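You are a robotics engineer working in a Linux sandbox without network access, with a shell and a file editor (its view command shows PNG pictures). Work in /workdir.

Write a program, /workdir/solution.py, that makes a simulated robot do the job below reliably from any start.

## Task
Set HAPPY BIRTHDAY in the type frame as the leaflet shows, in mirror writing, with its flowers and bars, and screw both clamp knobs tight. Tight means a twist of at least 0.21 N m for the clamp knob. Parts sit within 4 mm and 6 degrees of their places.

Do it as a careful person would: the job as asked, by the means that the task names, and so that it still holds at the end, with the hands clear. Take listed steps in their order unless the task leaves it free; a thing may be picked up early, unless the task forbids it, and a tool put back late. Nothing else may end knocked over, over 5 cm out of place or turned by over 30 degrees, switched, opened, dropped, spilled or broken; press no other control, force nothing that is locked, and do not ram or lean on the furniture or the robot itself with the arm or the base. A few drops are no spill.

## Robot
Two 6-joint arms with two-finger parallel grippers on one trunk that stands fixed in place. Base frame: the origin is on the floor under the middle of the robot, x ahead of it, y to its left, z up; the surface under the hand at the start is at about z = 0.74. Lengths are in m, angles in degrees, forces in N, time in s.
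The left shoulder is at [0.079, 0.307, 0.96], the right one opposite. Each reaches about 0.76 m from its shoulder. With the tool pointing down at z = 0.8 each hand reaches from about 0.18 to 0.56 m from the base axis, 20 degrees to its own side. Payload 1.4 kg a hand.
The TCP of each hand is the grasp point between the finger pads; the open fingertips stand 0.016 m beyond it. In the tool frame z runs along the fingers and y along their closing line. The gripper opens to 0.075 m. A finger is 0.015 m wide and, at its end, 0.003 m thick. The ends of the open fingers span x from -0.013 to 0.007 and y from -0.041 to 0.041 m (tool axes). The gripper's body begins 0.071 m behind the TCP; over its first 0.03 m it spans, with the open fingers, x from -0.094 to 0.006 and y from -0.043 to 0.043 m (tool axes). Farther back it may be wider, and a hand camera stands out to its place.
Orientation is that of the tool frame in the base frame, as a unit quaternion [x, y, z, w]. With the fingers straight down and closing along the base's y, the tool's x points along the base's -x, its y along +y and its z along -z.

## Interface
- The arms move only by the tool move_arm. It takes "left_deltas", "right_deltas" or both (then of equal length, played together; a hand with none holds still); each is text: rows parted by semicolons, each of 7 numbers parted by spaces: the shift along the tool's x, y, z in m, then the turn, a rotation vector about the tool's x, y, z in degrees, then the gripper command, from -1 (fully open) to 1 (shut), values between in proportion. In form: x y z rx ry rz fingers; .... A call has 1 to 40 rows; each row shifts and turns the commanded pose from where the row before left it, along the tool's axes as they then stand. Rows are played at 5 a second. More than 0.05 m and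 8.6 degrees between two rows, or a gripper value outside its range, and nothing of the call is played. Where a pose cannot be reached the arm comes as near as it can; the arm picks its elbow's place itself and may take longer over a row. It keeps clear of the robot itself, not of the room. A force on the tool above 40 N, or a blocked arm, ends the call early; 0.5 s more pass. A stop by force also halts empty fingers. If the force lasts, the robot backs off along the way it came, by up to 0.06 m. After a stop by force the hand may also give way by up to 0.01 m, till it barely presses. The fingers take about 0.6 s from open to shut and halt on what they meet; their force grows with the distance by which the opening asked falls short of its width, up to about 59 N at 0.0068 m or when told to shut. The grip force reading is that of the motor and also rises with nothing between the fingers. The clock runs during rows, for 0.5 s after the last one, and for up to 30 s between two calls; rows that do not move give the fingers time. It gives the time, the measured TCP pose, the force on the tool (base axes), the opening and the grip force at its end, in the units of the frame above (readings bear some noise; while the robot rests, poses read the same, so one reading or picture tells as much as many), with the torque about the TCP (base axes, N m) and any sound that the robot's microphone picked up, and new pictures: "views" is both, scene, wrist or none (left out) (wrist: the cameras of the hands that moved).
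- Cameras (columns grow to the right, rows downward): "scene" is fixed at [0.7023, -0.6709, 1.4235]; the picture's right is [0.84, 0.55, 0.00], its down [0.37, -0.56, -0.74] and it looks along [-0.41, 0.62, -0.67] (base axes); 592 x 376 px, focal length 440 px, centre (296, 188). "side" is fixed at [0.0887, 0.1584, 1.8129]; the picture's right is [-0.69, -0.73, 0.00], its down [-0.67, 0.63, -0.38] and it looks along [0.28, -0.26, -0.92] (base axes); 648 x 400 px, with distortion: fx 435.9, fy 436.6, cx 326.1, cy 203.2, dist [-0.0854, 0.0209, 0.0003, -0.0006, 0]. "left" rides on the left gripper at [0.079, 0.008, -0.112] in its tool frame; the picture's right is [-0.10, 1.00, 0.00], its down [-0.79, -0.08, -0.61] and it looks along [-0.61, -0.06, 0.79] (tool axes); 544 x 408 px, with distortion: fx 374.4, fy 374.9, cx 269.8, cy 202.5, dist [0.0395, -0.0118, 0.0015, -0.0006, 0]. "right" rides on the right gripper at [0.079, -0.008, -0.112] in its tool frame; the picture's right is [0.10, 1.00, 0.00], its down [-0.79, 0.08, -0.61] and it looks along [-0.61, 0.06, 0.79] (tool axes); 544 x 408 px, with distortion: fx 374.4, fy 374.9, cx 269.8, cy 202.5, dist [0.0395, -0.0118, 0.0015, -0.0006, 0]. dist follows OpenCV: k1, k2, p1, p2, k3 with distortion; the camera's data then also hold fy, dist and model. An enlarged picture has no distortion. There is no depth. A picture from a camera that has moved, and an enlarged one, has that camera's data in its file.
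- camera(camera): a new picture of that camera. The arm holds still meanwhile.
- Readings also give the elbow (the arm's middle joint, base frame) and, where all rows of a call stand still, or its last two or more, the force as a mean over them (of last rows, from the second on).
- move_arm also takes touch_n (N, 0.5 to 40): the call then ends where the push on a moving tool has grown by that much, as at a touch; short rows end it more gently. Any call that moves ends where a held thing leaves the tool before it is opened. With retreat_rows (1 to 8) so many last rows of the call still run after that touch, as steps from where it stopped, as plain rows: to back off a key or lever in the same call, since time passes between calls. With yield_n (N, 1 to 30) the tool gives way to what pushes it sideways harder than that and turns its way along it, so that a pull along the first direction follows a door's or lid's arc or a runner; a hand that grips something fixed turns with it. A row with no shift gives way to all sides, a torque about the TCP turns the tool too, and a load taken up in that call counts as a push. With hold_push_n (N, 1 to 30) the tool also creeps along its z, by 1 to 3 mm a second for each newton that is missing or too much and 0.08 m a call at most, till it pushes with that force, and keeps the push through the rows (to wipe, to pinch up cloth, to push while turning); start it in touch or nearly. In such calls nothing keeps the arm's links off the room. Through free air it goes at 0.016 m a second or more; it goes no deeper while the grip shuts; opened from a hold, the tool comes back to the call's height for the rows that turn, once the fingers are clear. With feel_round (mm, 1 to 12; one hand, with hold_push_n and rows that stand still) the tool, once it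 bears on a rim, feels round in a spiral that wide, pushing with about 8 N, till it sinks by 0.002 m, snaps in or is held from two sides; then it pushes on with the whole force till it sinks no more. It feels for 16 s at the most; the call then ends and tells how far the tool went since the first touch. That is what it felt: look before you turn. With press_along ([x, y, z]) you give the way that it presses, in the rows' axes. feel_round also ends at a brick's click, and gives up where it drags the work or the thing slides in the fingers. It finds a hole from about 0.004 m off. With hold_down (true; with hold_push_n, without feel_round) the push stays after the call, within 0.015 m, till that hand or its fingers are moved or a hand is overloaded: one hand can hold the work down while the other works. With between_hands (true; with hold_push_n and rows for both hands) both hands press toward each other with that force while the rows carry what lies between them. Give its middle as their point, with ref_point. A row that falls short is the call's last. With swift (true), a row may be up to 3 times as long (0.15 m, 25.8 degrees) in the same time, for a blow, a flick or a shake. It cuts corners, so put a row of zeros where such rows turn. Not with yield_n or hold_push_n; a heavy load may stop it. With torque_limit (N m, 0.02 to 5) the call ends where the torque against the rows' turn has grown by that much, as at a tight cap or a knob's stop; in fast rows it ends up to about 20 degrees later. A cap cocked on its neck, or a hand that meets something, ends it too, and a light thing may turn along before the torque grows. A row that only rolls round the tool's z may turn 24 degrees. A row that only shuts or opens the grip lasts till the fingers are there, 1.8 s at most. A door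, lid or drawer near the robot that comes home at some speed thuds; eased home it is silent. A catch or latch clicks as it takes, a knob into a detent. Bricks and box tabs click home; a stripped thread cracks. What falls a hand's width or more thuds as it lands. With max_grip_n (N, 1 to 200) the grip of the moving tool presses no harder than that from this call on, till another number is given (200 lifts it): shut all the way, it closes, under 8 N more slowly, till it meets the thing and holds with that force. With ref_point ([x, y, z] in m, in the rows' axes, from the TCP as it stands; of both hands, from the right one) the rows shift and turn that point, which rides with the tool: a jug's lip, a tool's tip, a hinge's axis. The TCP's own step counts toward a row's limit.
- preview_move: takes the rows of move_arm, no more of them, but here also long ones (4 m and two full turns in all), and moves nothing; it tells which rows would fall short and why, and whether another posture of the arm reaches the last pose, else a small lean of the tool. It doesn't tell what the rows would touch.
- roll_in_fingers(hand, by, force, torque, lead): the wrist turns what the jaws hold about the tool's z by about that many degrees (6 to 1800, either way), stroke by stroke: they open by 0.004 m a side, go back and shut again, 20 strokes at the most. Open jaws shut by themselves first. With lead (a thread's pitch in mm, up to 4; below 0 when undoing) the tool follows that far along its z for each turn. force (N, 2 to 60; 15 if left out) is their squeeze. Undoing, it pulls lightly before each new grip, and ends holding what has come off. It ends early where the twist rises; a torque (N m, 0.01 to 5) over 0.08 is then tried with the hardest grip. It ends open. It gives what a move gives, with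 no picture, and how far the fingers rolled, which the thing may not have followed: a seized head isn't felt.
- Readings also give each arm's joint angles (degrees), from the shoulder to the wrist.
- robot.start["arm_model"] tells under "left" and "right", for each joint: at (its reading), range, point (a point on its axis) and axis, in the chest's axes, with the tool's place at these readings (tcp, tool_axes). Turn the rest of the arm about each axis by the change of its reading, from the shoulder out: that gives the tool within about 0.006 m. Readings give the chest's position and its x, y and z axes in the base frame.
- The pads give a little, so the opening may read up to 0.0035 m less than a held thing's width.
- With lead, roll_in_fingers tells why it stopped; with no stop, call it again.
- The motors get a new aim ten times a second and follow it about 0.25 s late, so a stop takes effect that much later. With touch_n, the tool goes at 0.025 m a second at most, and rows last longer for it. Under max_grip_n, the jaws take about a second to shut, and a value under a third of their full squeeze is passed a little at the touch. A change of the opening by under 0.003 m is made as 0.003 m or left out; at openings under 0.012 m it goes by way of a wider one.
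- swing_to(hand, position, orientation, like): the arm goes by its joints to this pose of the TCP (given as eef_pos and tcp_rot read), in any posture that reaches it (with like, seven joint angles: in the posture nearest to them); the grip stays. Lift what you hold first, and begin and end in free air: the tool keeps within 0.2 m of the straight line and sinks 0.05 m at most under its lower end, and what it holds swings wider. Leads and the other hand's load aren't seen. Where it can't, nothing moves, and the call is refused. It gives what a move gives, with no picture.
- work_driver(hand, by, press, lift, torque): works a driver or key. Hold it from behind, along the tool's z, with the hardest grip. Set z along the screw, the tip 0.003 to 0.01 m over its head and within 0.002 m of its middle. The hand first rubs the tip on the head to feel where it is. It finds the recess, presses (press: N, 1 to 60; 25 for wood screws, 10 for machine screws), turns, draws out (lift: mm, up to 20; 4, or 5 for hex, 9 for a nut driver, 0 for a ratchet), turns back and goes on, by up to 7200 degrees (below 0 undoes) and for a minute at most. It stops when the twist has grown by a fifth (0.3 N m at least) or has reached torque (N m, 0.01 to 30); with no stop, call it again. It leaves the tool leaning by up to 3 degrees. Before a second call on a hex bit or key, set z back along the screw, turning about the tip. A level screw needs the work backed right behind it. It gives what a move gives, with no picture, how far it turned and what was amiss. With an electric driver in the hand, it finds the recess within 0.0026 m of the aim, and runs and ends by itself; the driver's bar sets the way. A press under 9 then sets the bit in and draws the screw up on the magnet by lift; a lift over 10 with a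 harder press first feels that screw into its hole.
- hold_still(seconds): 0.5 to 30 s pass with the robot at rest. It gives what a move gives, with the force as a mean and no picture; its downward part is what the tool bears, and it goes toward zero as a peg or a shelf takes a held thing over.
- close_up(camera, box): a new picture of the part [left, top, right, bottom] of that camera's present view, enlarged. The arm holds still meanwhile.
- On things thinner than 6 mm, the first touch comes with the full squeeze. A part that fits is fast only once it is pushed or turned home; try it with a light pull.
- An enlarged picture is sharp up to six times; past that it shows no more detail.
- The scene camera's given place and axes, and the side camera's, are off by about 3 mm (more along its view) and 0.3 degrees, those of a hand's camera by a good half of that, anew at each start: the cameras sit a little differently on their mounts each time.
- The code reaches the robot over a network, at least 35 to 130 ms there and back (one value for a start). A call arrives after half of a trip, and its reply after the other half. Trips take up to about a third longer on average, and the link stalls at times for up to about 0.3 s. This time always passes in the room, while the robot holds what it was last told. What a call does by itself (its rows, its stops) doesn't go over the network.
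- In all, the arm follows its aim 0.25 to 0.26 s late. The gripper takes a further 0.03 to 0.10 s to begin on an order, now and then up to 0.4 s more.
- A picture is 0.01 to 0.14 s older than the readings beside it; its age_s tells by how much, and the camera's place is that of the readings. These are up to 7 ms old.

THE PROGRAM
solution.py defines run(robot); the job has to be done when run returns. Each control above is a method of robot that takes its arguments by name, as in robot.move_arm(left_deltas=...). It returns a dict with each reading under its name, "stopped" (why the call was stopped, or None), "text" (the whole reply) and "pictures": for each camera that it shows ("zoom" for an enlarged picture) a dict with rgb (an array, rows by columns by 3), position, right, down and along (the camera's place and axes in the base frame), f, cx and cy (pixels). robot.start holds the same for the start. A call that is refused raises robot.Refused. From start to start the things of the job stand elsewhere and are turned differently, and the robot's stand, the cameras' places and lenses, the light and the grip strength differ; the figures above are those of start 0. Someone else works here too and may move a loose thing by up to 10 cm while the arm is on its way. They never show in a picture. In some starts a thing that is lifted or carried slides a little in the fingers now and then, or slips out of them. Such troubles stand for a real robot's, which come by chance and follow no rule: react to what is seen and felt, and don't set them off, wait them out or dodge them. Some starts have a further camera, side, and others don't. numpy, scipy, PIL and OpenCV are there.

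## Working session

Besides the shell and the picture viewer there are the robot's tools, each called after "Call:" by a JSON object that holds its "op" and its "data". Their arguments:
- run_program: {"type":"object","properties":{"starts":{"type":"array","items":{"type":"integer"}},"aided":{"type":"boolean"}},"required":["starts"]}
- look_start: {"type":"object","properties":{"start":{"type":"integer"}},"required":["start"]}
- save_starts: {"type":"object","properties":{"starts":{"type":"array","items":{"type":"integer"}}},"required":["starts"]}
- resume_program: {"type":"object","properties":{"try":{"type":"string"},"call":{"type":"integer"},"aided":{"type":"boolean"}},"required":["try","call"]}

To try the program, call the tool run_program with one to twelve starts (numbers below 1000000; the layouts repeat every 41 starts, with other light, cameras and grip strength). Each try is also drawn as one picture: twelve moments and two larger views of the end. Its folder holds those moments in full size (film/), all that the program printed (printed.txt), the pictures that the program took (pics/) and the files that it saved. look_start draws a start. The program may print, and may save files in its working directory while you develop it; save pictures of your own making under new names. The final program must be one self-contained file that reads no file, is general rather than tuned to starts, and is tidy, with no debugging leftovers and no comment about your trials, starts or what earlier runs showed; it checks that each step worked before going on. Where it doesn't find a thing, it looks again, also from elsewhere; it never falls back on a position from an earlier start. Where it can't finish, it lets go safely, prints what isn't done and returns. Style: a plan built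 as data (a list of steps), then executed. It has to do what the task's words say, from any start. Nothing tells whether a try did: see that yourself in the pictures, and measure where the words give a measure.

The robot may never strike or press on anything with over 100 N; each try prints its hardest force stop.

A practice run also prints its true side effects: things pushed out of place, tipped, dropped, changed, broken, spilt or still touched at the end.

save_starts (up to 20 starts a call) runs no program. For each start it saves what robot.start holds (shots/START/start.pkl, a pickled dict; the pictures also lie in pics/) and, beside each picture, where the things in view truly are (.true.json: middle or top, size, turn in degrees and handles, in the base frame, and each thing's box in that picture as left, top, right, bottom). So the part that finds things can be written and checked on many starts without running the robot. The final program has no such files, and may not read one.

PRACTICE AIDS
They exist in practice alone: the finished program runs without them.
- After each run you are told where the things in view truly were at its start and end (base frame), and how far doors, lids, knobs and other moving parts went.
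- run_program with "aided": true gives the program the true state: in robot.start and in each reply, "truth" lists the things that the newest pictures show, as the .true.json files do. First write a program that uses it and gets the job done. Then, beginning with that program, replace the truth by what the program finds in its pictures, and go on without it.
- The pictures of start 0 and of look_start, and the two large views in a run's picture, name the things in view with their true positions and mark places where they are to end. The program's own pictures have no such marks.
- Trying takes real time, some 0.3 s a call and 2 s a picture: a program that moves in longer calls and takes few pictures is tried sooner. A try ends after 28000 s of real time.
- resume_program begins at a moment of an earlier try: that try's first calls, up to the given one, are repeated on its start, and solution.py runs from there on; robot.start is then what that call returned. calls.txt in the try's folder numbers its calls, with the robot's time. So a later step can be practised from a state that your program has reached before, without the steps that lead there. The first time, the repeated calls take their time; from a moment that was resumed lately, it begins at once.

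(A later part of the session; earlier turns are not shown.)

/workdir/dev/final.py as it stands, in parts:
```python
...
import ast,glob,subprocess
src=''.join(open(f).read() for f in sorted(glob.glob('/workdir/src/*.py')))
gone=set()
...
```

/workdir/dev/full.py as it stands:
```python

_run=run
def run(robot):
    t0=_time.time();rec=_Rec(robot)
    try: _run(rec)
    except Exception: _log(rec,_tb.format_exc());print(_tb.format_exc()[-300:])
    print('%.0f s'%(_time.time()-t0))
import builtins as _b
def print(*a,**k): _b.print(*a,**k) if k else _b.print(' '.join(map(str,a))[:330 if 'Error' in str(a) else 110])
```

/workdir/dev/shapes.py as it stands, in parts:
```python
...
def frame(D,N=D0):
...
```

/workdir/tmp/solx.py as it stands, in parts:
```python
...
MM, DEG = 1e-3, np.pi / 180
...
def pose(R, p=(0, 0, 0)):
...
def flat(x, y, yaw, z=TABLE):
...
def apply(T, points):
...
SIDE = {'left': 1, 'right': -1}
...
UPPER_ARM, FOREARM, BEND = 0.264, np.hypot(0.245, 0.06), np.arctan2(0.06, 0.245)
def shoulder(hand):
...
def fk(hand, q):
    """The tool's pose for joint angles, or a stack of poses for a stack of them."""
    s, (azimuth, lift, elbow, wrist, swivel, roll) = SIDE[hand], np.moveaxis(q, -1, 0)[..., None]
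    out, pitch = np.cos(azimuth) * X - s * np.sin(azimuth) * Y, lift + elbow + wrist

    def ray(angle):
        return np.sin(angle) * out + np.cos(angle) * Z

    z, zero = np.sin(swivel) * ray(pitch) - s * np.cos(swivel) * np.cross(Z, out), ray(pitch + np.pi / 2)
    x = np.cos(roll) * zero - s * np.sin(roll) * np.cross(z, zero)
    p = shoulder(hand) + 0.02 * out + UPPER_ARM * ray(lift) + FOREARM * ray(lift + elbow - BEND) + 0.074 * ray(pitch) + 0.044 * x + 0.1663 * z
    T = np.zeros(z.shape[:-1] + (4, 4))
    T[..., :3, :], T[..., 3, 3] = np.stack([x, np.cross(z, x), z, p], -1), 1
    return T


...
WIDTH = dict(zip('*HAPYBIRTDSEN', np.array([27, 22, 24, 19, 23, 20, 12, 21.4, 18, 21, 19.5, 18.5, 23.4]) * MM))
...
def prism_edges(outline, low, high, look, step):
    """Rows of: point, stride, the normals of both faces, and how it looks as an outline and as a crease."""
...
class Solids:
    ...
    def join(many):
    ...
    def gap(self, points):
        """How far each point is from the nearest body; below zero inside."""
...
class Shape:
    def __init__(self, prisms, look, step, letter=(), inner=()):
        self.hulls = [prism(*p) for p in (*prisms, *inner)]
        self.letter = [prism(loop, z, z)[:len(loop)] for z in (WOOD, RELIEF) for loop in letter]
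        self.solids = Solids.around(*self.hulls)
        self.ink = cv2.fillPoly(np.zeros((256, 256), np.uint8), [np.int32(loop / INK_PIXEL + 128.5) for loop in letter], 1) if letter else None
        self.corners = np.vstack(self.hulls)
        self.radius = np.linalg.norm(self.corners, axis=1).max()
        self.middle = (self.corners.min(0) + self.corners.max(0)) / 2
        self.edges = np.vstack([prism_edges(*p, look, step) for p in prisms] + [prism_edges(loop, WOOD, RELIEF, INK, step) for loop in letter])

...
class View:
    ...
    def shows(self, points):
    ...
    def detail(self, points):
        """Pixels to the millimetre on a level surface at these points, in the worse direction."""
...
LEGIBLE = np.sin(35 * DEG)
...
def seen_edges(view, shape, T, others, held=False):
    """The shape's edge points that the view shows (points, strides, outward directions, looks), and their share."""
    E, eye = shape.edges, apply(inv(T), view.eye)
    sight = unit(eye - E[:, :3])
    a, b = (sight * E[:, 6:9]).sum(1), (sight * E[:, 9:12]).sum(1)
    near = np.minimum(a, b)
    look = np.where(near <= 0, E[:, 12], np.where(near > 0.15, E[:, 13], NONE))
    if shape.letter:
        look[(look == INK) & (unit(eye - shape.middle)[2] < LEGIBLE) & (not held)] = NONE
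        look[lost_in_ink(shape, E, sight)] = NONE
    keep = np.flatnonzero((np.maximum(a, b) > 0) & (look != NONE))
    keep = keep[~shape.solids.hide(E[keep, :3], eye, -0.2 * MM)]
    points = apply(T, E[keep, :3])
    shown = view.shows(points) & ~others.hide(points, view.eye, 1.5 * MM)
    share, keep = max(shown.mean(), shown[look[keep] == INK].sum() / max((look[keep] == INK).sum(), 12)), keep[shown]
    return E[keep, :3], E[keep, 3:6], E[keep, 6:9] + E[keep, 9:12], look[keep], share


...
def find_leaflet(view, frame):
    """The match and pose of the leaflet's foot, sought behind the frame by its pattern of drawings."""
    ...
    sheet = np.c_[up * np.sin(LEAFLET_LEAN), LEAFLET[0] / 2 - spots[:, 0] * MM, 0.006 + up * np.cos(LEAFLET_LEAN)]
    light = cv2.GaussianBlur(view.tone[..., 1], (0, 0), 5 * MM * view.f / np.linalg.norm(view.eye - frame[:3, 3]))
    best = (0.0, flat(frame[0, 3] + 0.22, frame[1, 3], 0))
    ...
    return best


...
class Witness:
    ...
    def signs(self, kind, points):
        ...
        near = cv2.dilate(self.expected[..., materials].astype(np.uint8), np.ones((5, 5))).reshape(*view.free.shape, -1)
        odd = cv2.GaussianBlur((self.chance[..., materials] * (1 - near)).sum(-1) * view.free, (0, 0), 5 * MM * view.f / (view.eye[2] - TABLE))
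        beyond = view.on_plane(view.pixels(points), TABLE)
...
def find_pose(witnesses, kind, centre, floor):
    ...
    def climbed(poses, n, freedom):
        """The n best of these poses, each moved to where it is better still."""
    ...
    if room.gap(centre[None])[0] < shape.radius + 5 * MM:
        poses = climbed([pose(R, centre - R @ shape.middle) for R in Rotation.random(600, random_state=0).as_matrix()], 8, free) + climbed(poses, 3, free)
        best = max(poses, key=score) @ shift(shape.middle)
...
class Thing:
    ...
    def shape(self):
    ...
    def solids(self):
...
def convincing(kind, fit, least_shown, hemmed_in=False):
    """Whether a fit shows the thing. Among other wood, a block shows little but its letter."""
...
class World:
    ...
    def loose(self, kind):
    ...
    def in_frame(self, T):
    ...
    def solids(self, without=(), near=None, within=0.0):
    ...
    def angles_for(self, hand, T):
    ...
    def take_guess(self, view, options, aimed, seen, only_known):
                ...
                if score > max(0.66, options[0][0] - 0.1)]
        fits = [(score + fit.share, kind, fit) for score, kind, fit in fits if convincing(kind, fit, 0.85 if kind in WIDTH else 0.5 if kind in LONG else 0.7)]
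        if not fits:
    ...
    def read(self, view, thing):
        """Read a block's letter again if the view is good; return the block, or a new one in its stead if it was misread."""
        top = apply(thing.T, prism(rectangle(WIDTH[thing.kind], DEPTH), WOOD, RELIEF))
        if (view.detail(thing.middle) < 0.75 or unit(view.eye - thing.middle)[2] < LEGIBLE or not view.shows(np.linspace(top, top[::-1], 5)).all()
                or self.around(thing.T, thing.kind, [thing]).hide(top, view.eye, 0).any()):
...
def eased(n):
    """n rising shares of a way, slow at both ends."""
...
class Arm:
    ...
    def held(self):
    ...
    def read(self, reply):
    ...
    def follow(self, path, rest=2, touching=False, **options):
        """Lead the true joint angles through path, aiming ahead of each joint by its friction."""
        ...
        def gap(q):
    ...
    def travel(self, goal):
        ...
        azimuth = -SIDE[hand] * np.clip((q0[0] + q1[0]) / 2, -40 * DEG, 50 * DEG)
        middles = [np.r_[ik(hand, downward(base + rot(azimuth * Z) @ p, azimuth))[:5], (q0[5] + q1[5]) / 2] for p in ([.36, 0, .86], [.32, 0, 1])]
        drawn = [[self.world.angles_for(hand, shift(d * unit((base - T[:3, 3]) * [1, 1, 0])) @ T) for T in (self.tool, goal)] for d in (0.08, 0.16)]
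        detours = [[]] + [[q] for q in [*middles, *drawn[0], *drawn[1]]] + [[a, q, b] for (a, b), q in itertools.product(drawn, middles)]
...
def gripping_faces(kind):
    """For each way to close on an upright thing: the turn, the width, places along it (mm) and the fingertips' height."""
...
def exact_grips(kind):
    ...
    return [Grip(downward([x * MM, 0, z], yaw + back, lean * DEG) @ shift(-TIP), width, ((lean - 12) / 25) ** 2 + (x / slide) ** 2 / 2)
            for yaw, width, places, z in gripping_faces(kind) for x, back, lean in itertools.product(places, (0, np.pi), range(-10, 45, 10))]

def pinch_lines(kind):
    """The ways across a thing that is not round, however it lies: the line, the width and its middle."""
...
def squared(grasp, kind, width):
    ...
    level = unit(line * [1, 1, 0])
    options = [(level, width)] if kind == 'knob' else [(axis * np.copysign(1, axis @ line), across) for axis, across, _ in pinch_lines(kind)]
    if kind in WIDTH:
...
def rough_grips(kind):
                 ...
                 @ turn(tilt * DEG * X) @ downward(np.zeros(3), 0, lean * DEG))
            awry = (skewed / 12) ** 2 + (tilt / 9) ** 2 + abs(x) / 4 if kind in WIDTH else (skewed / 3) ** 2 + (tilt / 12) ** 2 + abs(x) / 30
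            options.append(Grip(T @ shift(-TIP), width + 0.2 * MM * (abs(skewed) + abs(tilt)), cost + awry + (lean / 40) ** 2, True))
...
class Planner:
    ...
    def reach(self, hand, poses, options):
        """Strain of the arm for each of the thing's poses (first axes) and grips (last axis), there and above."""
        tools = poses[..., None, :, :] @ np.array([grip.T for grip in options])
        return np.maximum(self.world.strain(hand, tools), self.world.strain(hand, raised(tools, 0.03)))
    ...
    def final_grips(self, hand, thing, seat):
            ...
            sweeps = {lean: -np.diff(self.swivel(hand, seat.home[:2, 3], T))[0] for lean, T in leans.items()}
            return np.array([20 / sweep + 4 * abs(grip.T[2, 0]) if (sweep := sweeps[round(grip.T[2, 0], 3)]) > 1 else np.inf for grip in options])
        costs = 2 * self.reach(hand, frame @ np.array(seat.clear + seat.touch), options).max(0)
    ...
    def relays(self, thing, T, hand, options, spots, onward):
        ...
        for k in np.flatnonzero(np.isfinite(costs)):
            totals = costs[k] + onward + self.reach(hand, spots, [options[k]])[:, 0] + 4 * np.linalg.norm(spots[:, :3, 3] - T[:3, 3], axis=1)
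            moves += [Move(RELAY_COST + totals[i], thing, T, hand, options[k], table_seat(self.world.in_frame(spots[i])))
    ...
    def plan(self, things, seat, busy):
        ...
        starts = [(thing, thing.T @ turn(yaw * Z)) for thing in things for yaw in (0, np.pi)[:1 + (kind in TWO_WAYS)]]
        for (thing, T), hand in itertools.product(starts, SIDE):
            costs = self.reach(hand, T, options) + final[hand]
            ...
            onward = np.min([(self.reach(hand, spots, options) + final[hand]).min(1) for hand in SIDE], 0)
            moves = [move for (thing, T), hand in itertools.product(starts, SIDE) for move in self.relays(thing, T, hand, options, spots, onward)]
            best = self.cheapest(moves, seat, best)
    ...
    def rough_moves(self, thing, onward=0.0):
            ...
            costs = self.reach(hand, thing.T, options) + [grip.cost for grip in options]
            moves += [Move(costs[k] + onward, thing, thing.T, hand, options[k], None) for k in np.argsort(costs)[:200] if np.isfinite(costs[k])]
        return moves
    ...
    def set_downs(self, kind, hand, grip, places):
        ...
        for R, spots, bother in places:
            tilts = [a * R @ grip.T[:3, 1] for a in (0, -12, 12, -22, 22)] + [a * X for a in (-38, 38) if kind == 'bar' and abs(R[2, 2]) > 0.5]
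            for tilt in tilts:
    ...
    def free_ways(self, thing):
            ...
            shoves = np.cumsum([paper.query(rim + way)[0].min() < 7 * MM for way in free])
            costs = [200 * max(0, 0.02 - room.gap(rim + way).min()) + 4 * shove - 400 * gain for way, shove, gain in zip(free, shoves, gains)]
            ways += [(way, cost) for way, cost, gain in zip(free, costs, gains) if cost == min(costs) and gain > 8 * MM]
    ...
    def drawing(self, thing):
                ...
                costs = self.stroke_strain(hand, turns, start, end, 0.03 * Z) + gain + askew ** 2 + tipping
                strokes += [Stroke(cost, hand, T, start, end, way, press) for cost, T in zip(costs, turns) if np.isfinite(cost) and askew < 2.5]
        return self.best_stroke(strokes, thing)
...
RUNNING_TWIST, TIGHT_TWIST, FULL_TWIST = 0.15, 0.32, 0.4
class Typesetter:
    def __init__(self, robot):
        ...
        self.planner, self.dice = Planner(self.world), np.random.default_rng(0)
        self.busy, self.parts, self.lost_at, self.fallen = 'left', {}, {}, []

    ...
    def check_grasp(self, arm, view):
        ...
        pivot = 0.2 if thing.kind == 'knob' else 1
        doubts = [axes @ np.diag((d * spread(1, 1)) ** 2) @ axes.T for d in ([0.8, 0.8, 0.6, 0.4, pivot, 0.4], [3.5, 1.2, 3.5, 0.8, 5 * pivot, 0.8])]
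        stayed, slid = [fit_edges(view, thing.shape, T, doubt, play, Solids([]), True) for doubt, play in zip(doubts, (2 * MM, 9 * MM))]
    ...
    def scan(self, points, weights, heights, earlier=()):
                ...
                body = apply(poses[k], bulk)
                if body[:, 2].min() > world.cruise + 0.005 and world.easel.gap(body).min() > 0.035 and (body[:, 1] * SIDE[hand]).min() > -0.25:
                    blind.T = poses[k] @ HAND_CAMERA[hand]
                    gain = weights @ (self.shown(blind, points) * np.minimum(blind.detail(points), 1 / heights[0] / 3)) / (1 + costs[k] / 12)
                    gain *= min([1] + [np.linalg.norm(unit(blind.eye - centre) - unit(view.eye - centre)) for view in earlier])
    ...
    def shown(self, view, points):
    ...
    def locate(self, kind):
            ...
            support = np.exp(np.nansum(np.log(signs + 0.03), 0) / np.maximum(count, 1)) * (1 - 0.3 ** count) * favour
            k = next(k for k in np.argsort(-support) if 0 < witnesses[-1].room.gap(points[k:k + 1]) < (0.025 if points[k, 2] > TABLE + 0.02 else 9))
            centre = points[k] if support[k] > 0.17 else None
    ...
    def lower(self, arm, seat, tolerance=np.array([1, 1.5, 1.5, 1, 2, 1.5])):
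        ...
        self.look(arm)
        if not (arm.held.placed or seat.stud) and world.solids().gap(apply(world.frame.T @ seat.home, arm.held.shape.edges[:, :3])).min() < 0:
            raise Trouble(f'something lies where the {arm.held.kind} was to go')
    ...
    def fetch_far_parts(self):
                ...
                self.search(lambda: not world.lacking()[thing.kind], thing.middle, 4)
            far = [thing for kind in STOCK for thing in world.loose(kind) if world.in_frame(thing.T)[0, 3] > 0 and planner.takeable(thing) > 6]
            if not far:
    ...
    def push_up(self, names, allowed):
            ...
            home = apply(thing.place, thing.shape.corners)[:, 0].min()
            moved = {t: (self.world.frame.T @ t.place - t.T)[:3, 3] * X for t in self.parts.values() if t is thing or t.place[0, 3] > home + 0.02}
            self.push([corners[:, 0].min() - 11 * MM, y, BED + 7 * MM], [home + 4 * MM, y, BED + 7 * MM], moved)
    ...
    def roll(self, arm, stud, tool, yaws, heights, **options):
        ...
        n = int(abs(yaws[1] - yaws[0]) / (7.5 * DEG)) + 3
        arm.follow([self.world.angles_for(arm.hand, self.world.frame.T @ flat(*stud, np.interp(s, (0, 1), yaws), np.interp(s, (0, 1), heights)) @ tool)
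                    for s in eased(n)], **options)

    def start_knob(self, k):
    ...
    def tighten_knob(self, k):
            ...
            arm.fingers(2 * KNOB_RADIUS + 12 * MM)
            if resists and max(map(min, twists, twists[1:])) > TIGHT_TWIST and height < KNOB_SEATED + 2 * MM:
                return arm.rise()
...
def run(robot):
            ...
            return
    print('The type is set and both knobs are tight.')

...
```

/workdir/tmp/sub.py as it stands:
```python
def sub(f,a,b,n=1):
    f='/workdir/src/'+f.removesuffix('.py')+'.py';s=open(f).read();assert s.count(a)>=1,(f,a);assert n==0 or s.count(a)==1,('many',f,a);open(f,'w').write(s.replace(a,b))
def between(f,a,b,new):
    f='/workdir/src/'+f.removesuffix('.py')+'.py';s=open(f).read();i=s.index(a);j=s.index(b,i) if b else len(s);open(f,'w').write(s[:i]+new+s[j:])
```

```bash
cd /workdir/tmp; cat > e69.py <<'E'
from sub import *
import glob,ast
def whole(): return ast.dump(ast.parse(''.join(open(f).read() for f in sorted(glob.glob('/workdir/src/*.py')))))
before=whole()
def any_sub(a,b):
    fs=[f for f in glob.glob('/workdir/src/*.py') if a in open(f).read()];assert len(fs)==1,(a,fs);sub(fs[0].split('/')[-1],a,b)
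def brk(a,b,n):
    any_sub(a+' '+b,a+'\n'+' '*n+b)
any_sub("p = shoulder(hand) + 0.02 * out + UPPER_ARM * ray(lift) + FOREARM * ray(lift + elbow - BEND) + 0.074 * ray(pitch) + 0.044 * x + 0.1663 * z",
        "p = (shoulder(hand) + 0.02 * out + UPPER_ARM * ray(lift) + FOREARM * ray(lift + elbow - BEND) + 0.074 * ray(pitch)\n         + 0.044 * x + 0.1663 * z)")
brk("cv2.fillPoly(np.zeros((256, 256), np.uint8),","[np.int32(loop",32)
brk("[prism_edges(*p, look, step) for p in prisms]","+ [prism_edges(loop",31)
brk("(1 - near)).sum(-1) * view.free, (0, 0),","5 * MM * view.f",31)
any_sub("poses = climbed([pose(R, centre - R @ shape.middle) for R in Rotation.random(600, random_state=0).as_matrix()], 8, free) + climbed(poses, 3, free)",
        "poses = (climbed([pose(R, centre - R @ shape.middle) for R in Rotation.random(600, random_state=0).as_matrix()], 8, free)\n                 + climbed(poses, 3, free))")
brk("for score, kind, fit in fits","if convincing(kind, fit, 0.85",16)
brk("[2] < LEGIBLE","or not view.shows(np.linspace(top",16)
brk("(q0[5] + q1[5]) / 2]","for p in ([.36",19)
brk("for T in (self.tool, goal)]","for d in (0.08",17)
brk("for yaw, width, places, z in gripping_faces(kind)","for x, back, lean",12)
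any_sub("options = [(level, width)] if kind == 'knob' else [(axis * np.copysign(1, axis @ line), across) for axis, across, _ in pinch_lines(kind)]",
        "options = ([(level, width)] if kind == 'knob' else\n               [(axis * np.copysign(1, axis @ line), across) for axis, across, _ in pinch_lines(kind)])")
any_sub("awry = (skewed / 12) ** 2 + (tilt / 9) ** 2 + abs(x) / 4 if kind in WIDTH else (skewed / 3) ** 2 + (tilt / 12) ** 2 + abs(x) / 30",
        "awry = ((skewed / 12) ** 2 + (tilt / 9) ** 2 + abs(x) / 4 if kind in WIDTH else\n                    (skewed / 3) ** 2 + (tilt / 12) ** 2 + abs(x) / 30)")
brk("> 1 else np.inf","for grip in options])",29)
any_sub("totals = costs[k] + onward + self.reach(hand, spots, [options[k]])[:, 0] + 4 * np.linalg.norm(spots[:, :3, 3] - T[:3, 3], axis=1)",
        "totals = (costs[k] + onward + self.reach(hand, spots, [options[k]])[:, 0]\n                      + 4 * np.linalg.norm(spots[:, :3, 3] - T[:3, 3], axis=1))")
brk("in itertools.product(starts, SIDE)","for move in self.relays",21)
brk("hand, options[k], None)","for k in np.argsort(costs)[:200]",22)
any_sub("tilts = [a * R @ grip.T[:3, 1] for a in (0, -12, 12, -22, 22)] + [a * X for a in (-38, 38) if kind == 'bar' and abs(R[2, 2]) > 0.5]",
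        "tilts = ([a * R @ grip.T[:3, 1] for a in (0, -12, 12, -22, 22)]\n                     + [a * X for a in (-38, 38) if kind == 'bar' and abs(R[2, 2]) > 0.5])")
brk("4 * shove - 400 * gain","for way, shove",21)
brk("start, end, way, press)","for cost, T in zip(costs, turns)",28)
brk("** 2) @ axes.T","for d in ([0.8",18)
any_sub("if body[:, 2].min() > world.cruise + 0.005 and world.easel.gap(body).min() > 0.035 and (body[:, 1] * SIDE[hand]).min() > -0.25:",
        "if (body[:, 2].min() > world.cruise + 0.005 and world.easel.gap(body).min() > 0.035\n                        and (body[:, 1] * SIDE[hand]).min() > -0.25):")
any_sub("gain = weights @ (self.shown(blind, points) * np.minimum(blind.detail(points), 1 / heights[0] / 3)) / (1 + costs[k] / 12)",
        "gain = (weights @ (self.shown(blind, points) * np.minimum(blind.detail(points), 1 / heights[0] / 3))\n                            / (1 + costs[k] / 12))")
brk("for k in np.argsort(-support)","if 0 < witnesses",21)
any_sub("if not (arm.held.placed or seat.stud) and world.solids().gap(apply(world.frame.T @ seat.home, arm.held.shape.edges[:, :3])).min() < 0:",
        "if (not (arm.held.placed or seat.stud)\n                and world.solids().gap(apply(world.frame.T @ seat.home, arm.held.shape.edges[:, :3])).min() < 0):")
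brk("for thing in world.loose(kind)","if world.in_frame(thing.T)[0, 3] > 0",19)
brk("[:3, 3] * X","for t in self.parts.values() if t is thing",21)
assert whole()==before
any_sub('''        arm.follow([self.world.angles_for(arm.hand, self.world.frame.T @ flat(*stud, np.interp(s, (0, 1), yaws), np.interp(s, (0, 1), heights)) @ tool)
                    for s in eased(n)], **options)
''','''        knobs = [self.world.frame.T @ flat(*stud, np.interp(s, (0, 1), yaws), np.interp(s, (0, 1), heights)) for s in eased(n)]
        arm.follow([self.world.angles_for(arm.hand, T @ tool) for T in knobs], **options)
''')
sub('g_job','''            if resists and max(map(min, twists, twists[1:])) > TIGHT_TWIST and height''','''            self.twists[k] = max(map(min, twists, twists[1:]))
            if resists and self.twists[k] > TIGHT_TWIST and height''')
sub('g_job',"self.busy, self.parts, self.lost_at, self.fallen = 'left', {}, {}, []","self.busy, self.parts, self.lost_at, self.fallen, self.twists = 'left', {}, {}, [], {}")
sub('g_job',"print('The type is set and both knobs are tight.')","print(f'The type is set and both knobs are tight: their twist reads {job.twists[0]:.2f} and {job.twists[1]:.2f} N m.')")
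for f in sorted(glob.glob('/workdir/src/*.py')):
    s=open(f).read().rstrip()+'\n\n\n';open(f,'w').write(s)
E
python3 e69.py; cd ..; python3 dev/final.py; python3 tmp/lint.py; sh dev/build.sh dev/rec.py dev/ckpt.py dev/full.py
```

```text
38 lines taken out; 2735 left
undefined []
max 140 >140: 0 >150: []
[(2731, "print(f'Stopped: {trouble}. Not done: ' + '; '.join(text for text, _, _ in PLAN[k:]) + '.')"), (2733, "print(f'The type is set and both knobs are tight: their twist reads {job.twists[0]:.2f} and {job.twists[1]:.2f} N m.')")]
```

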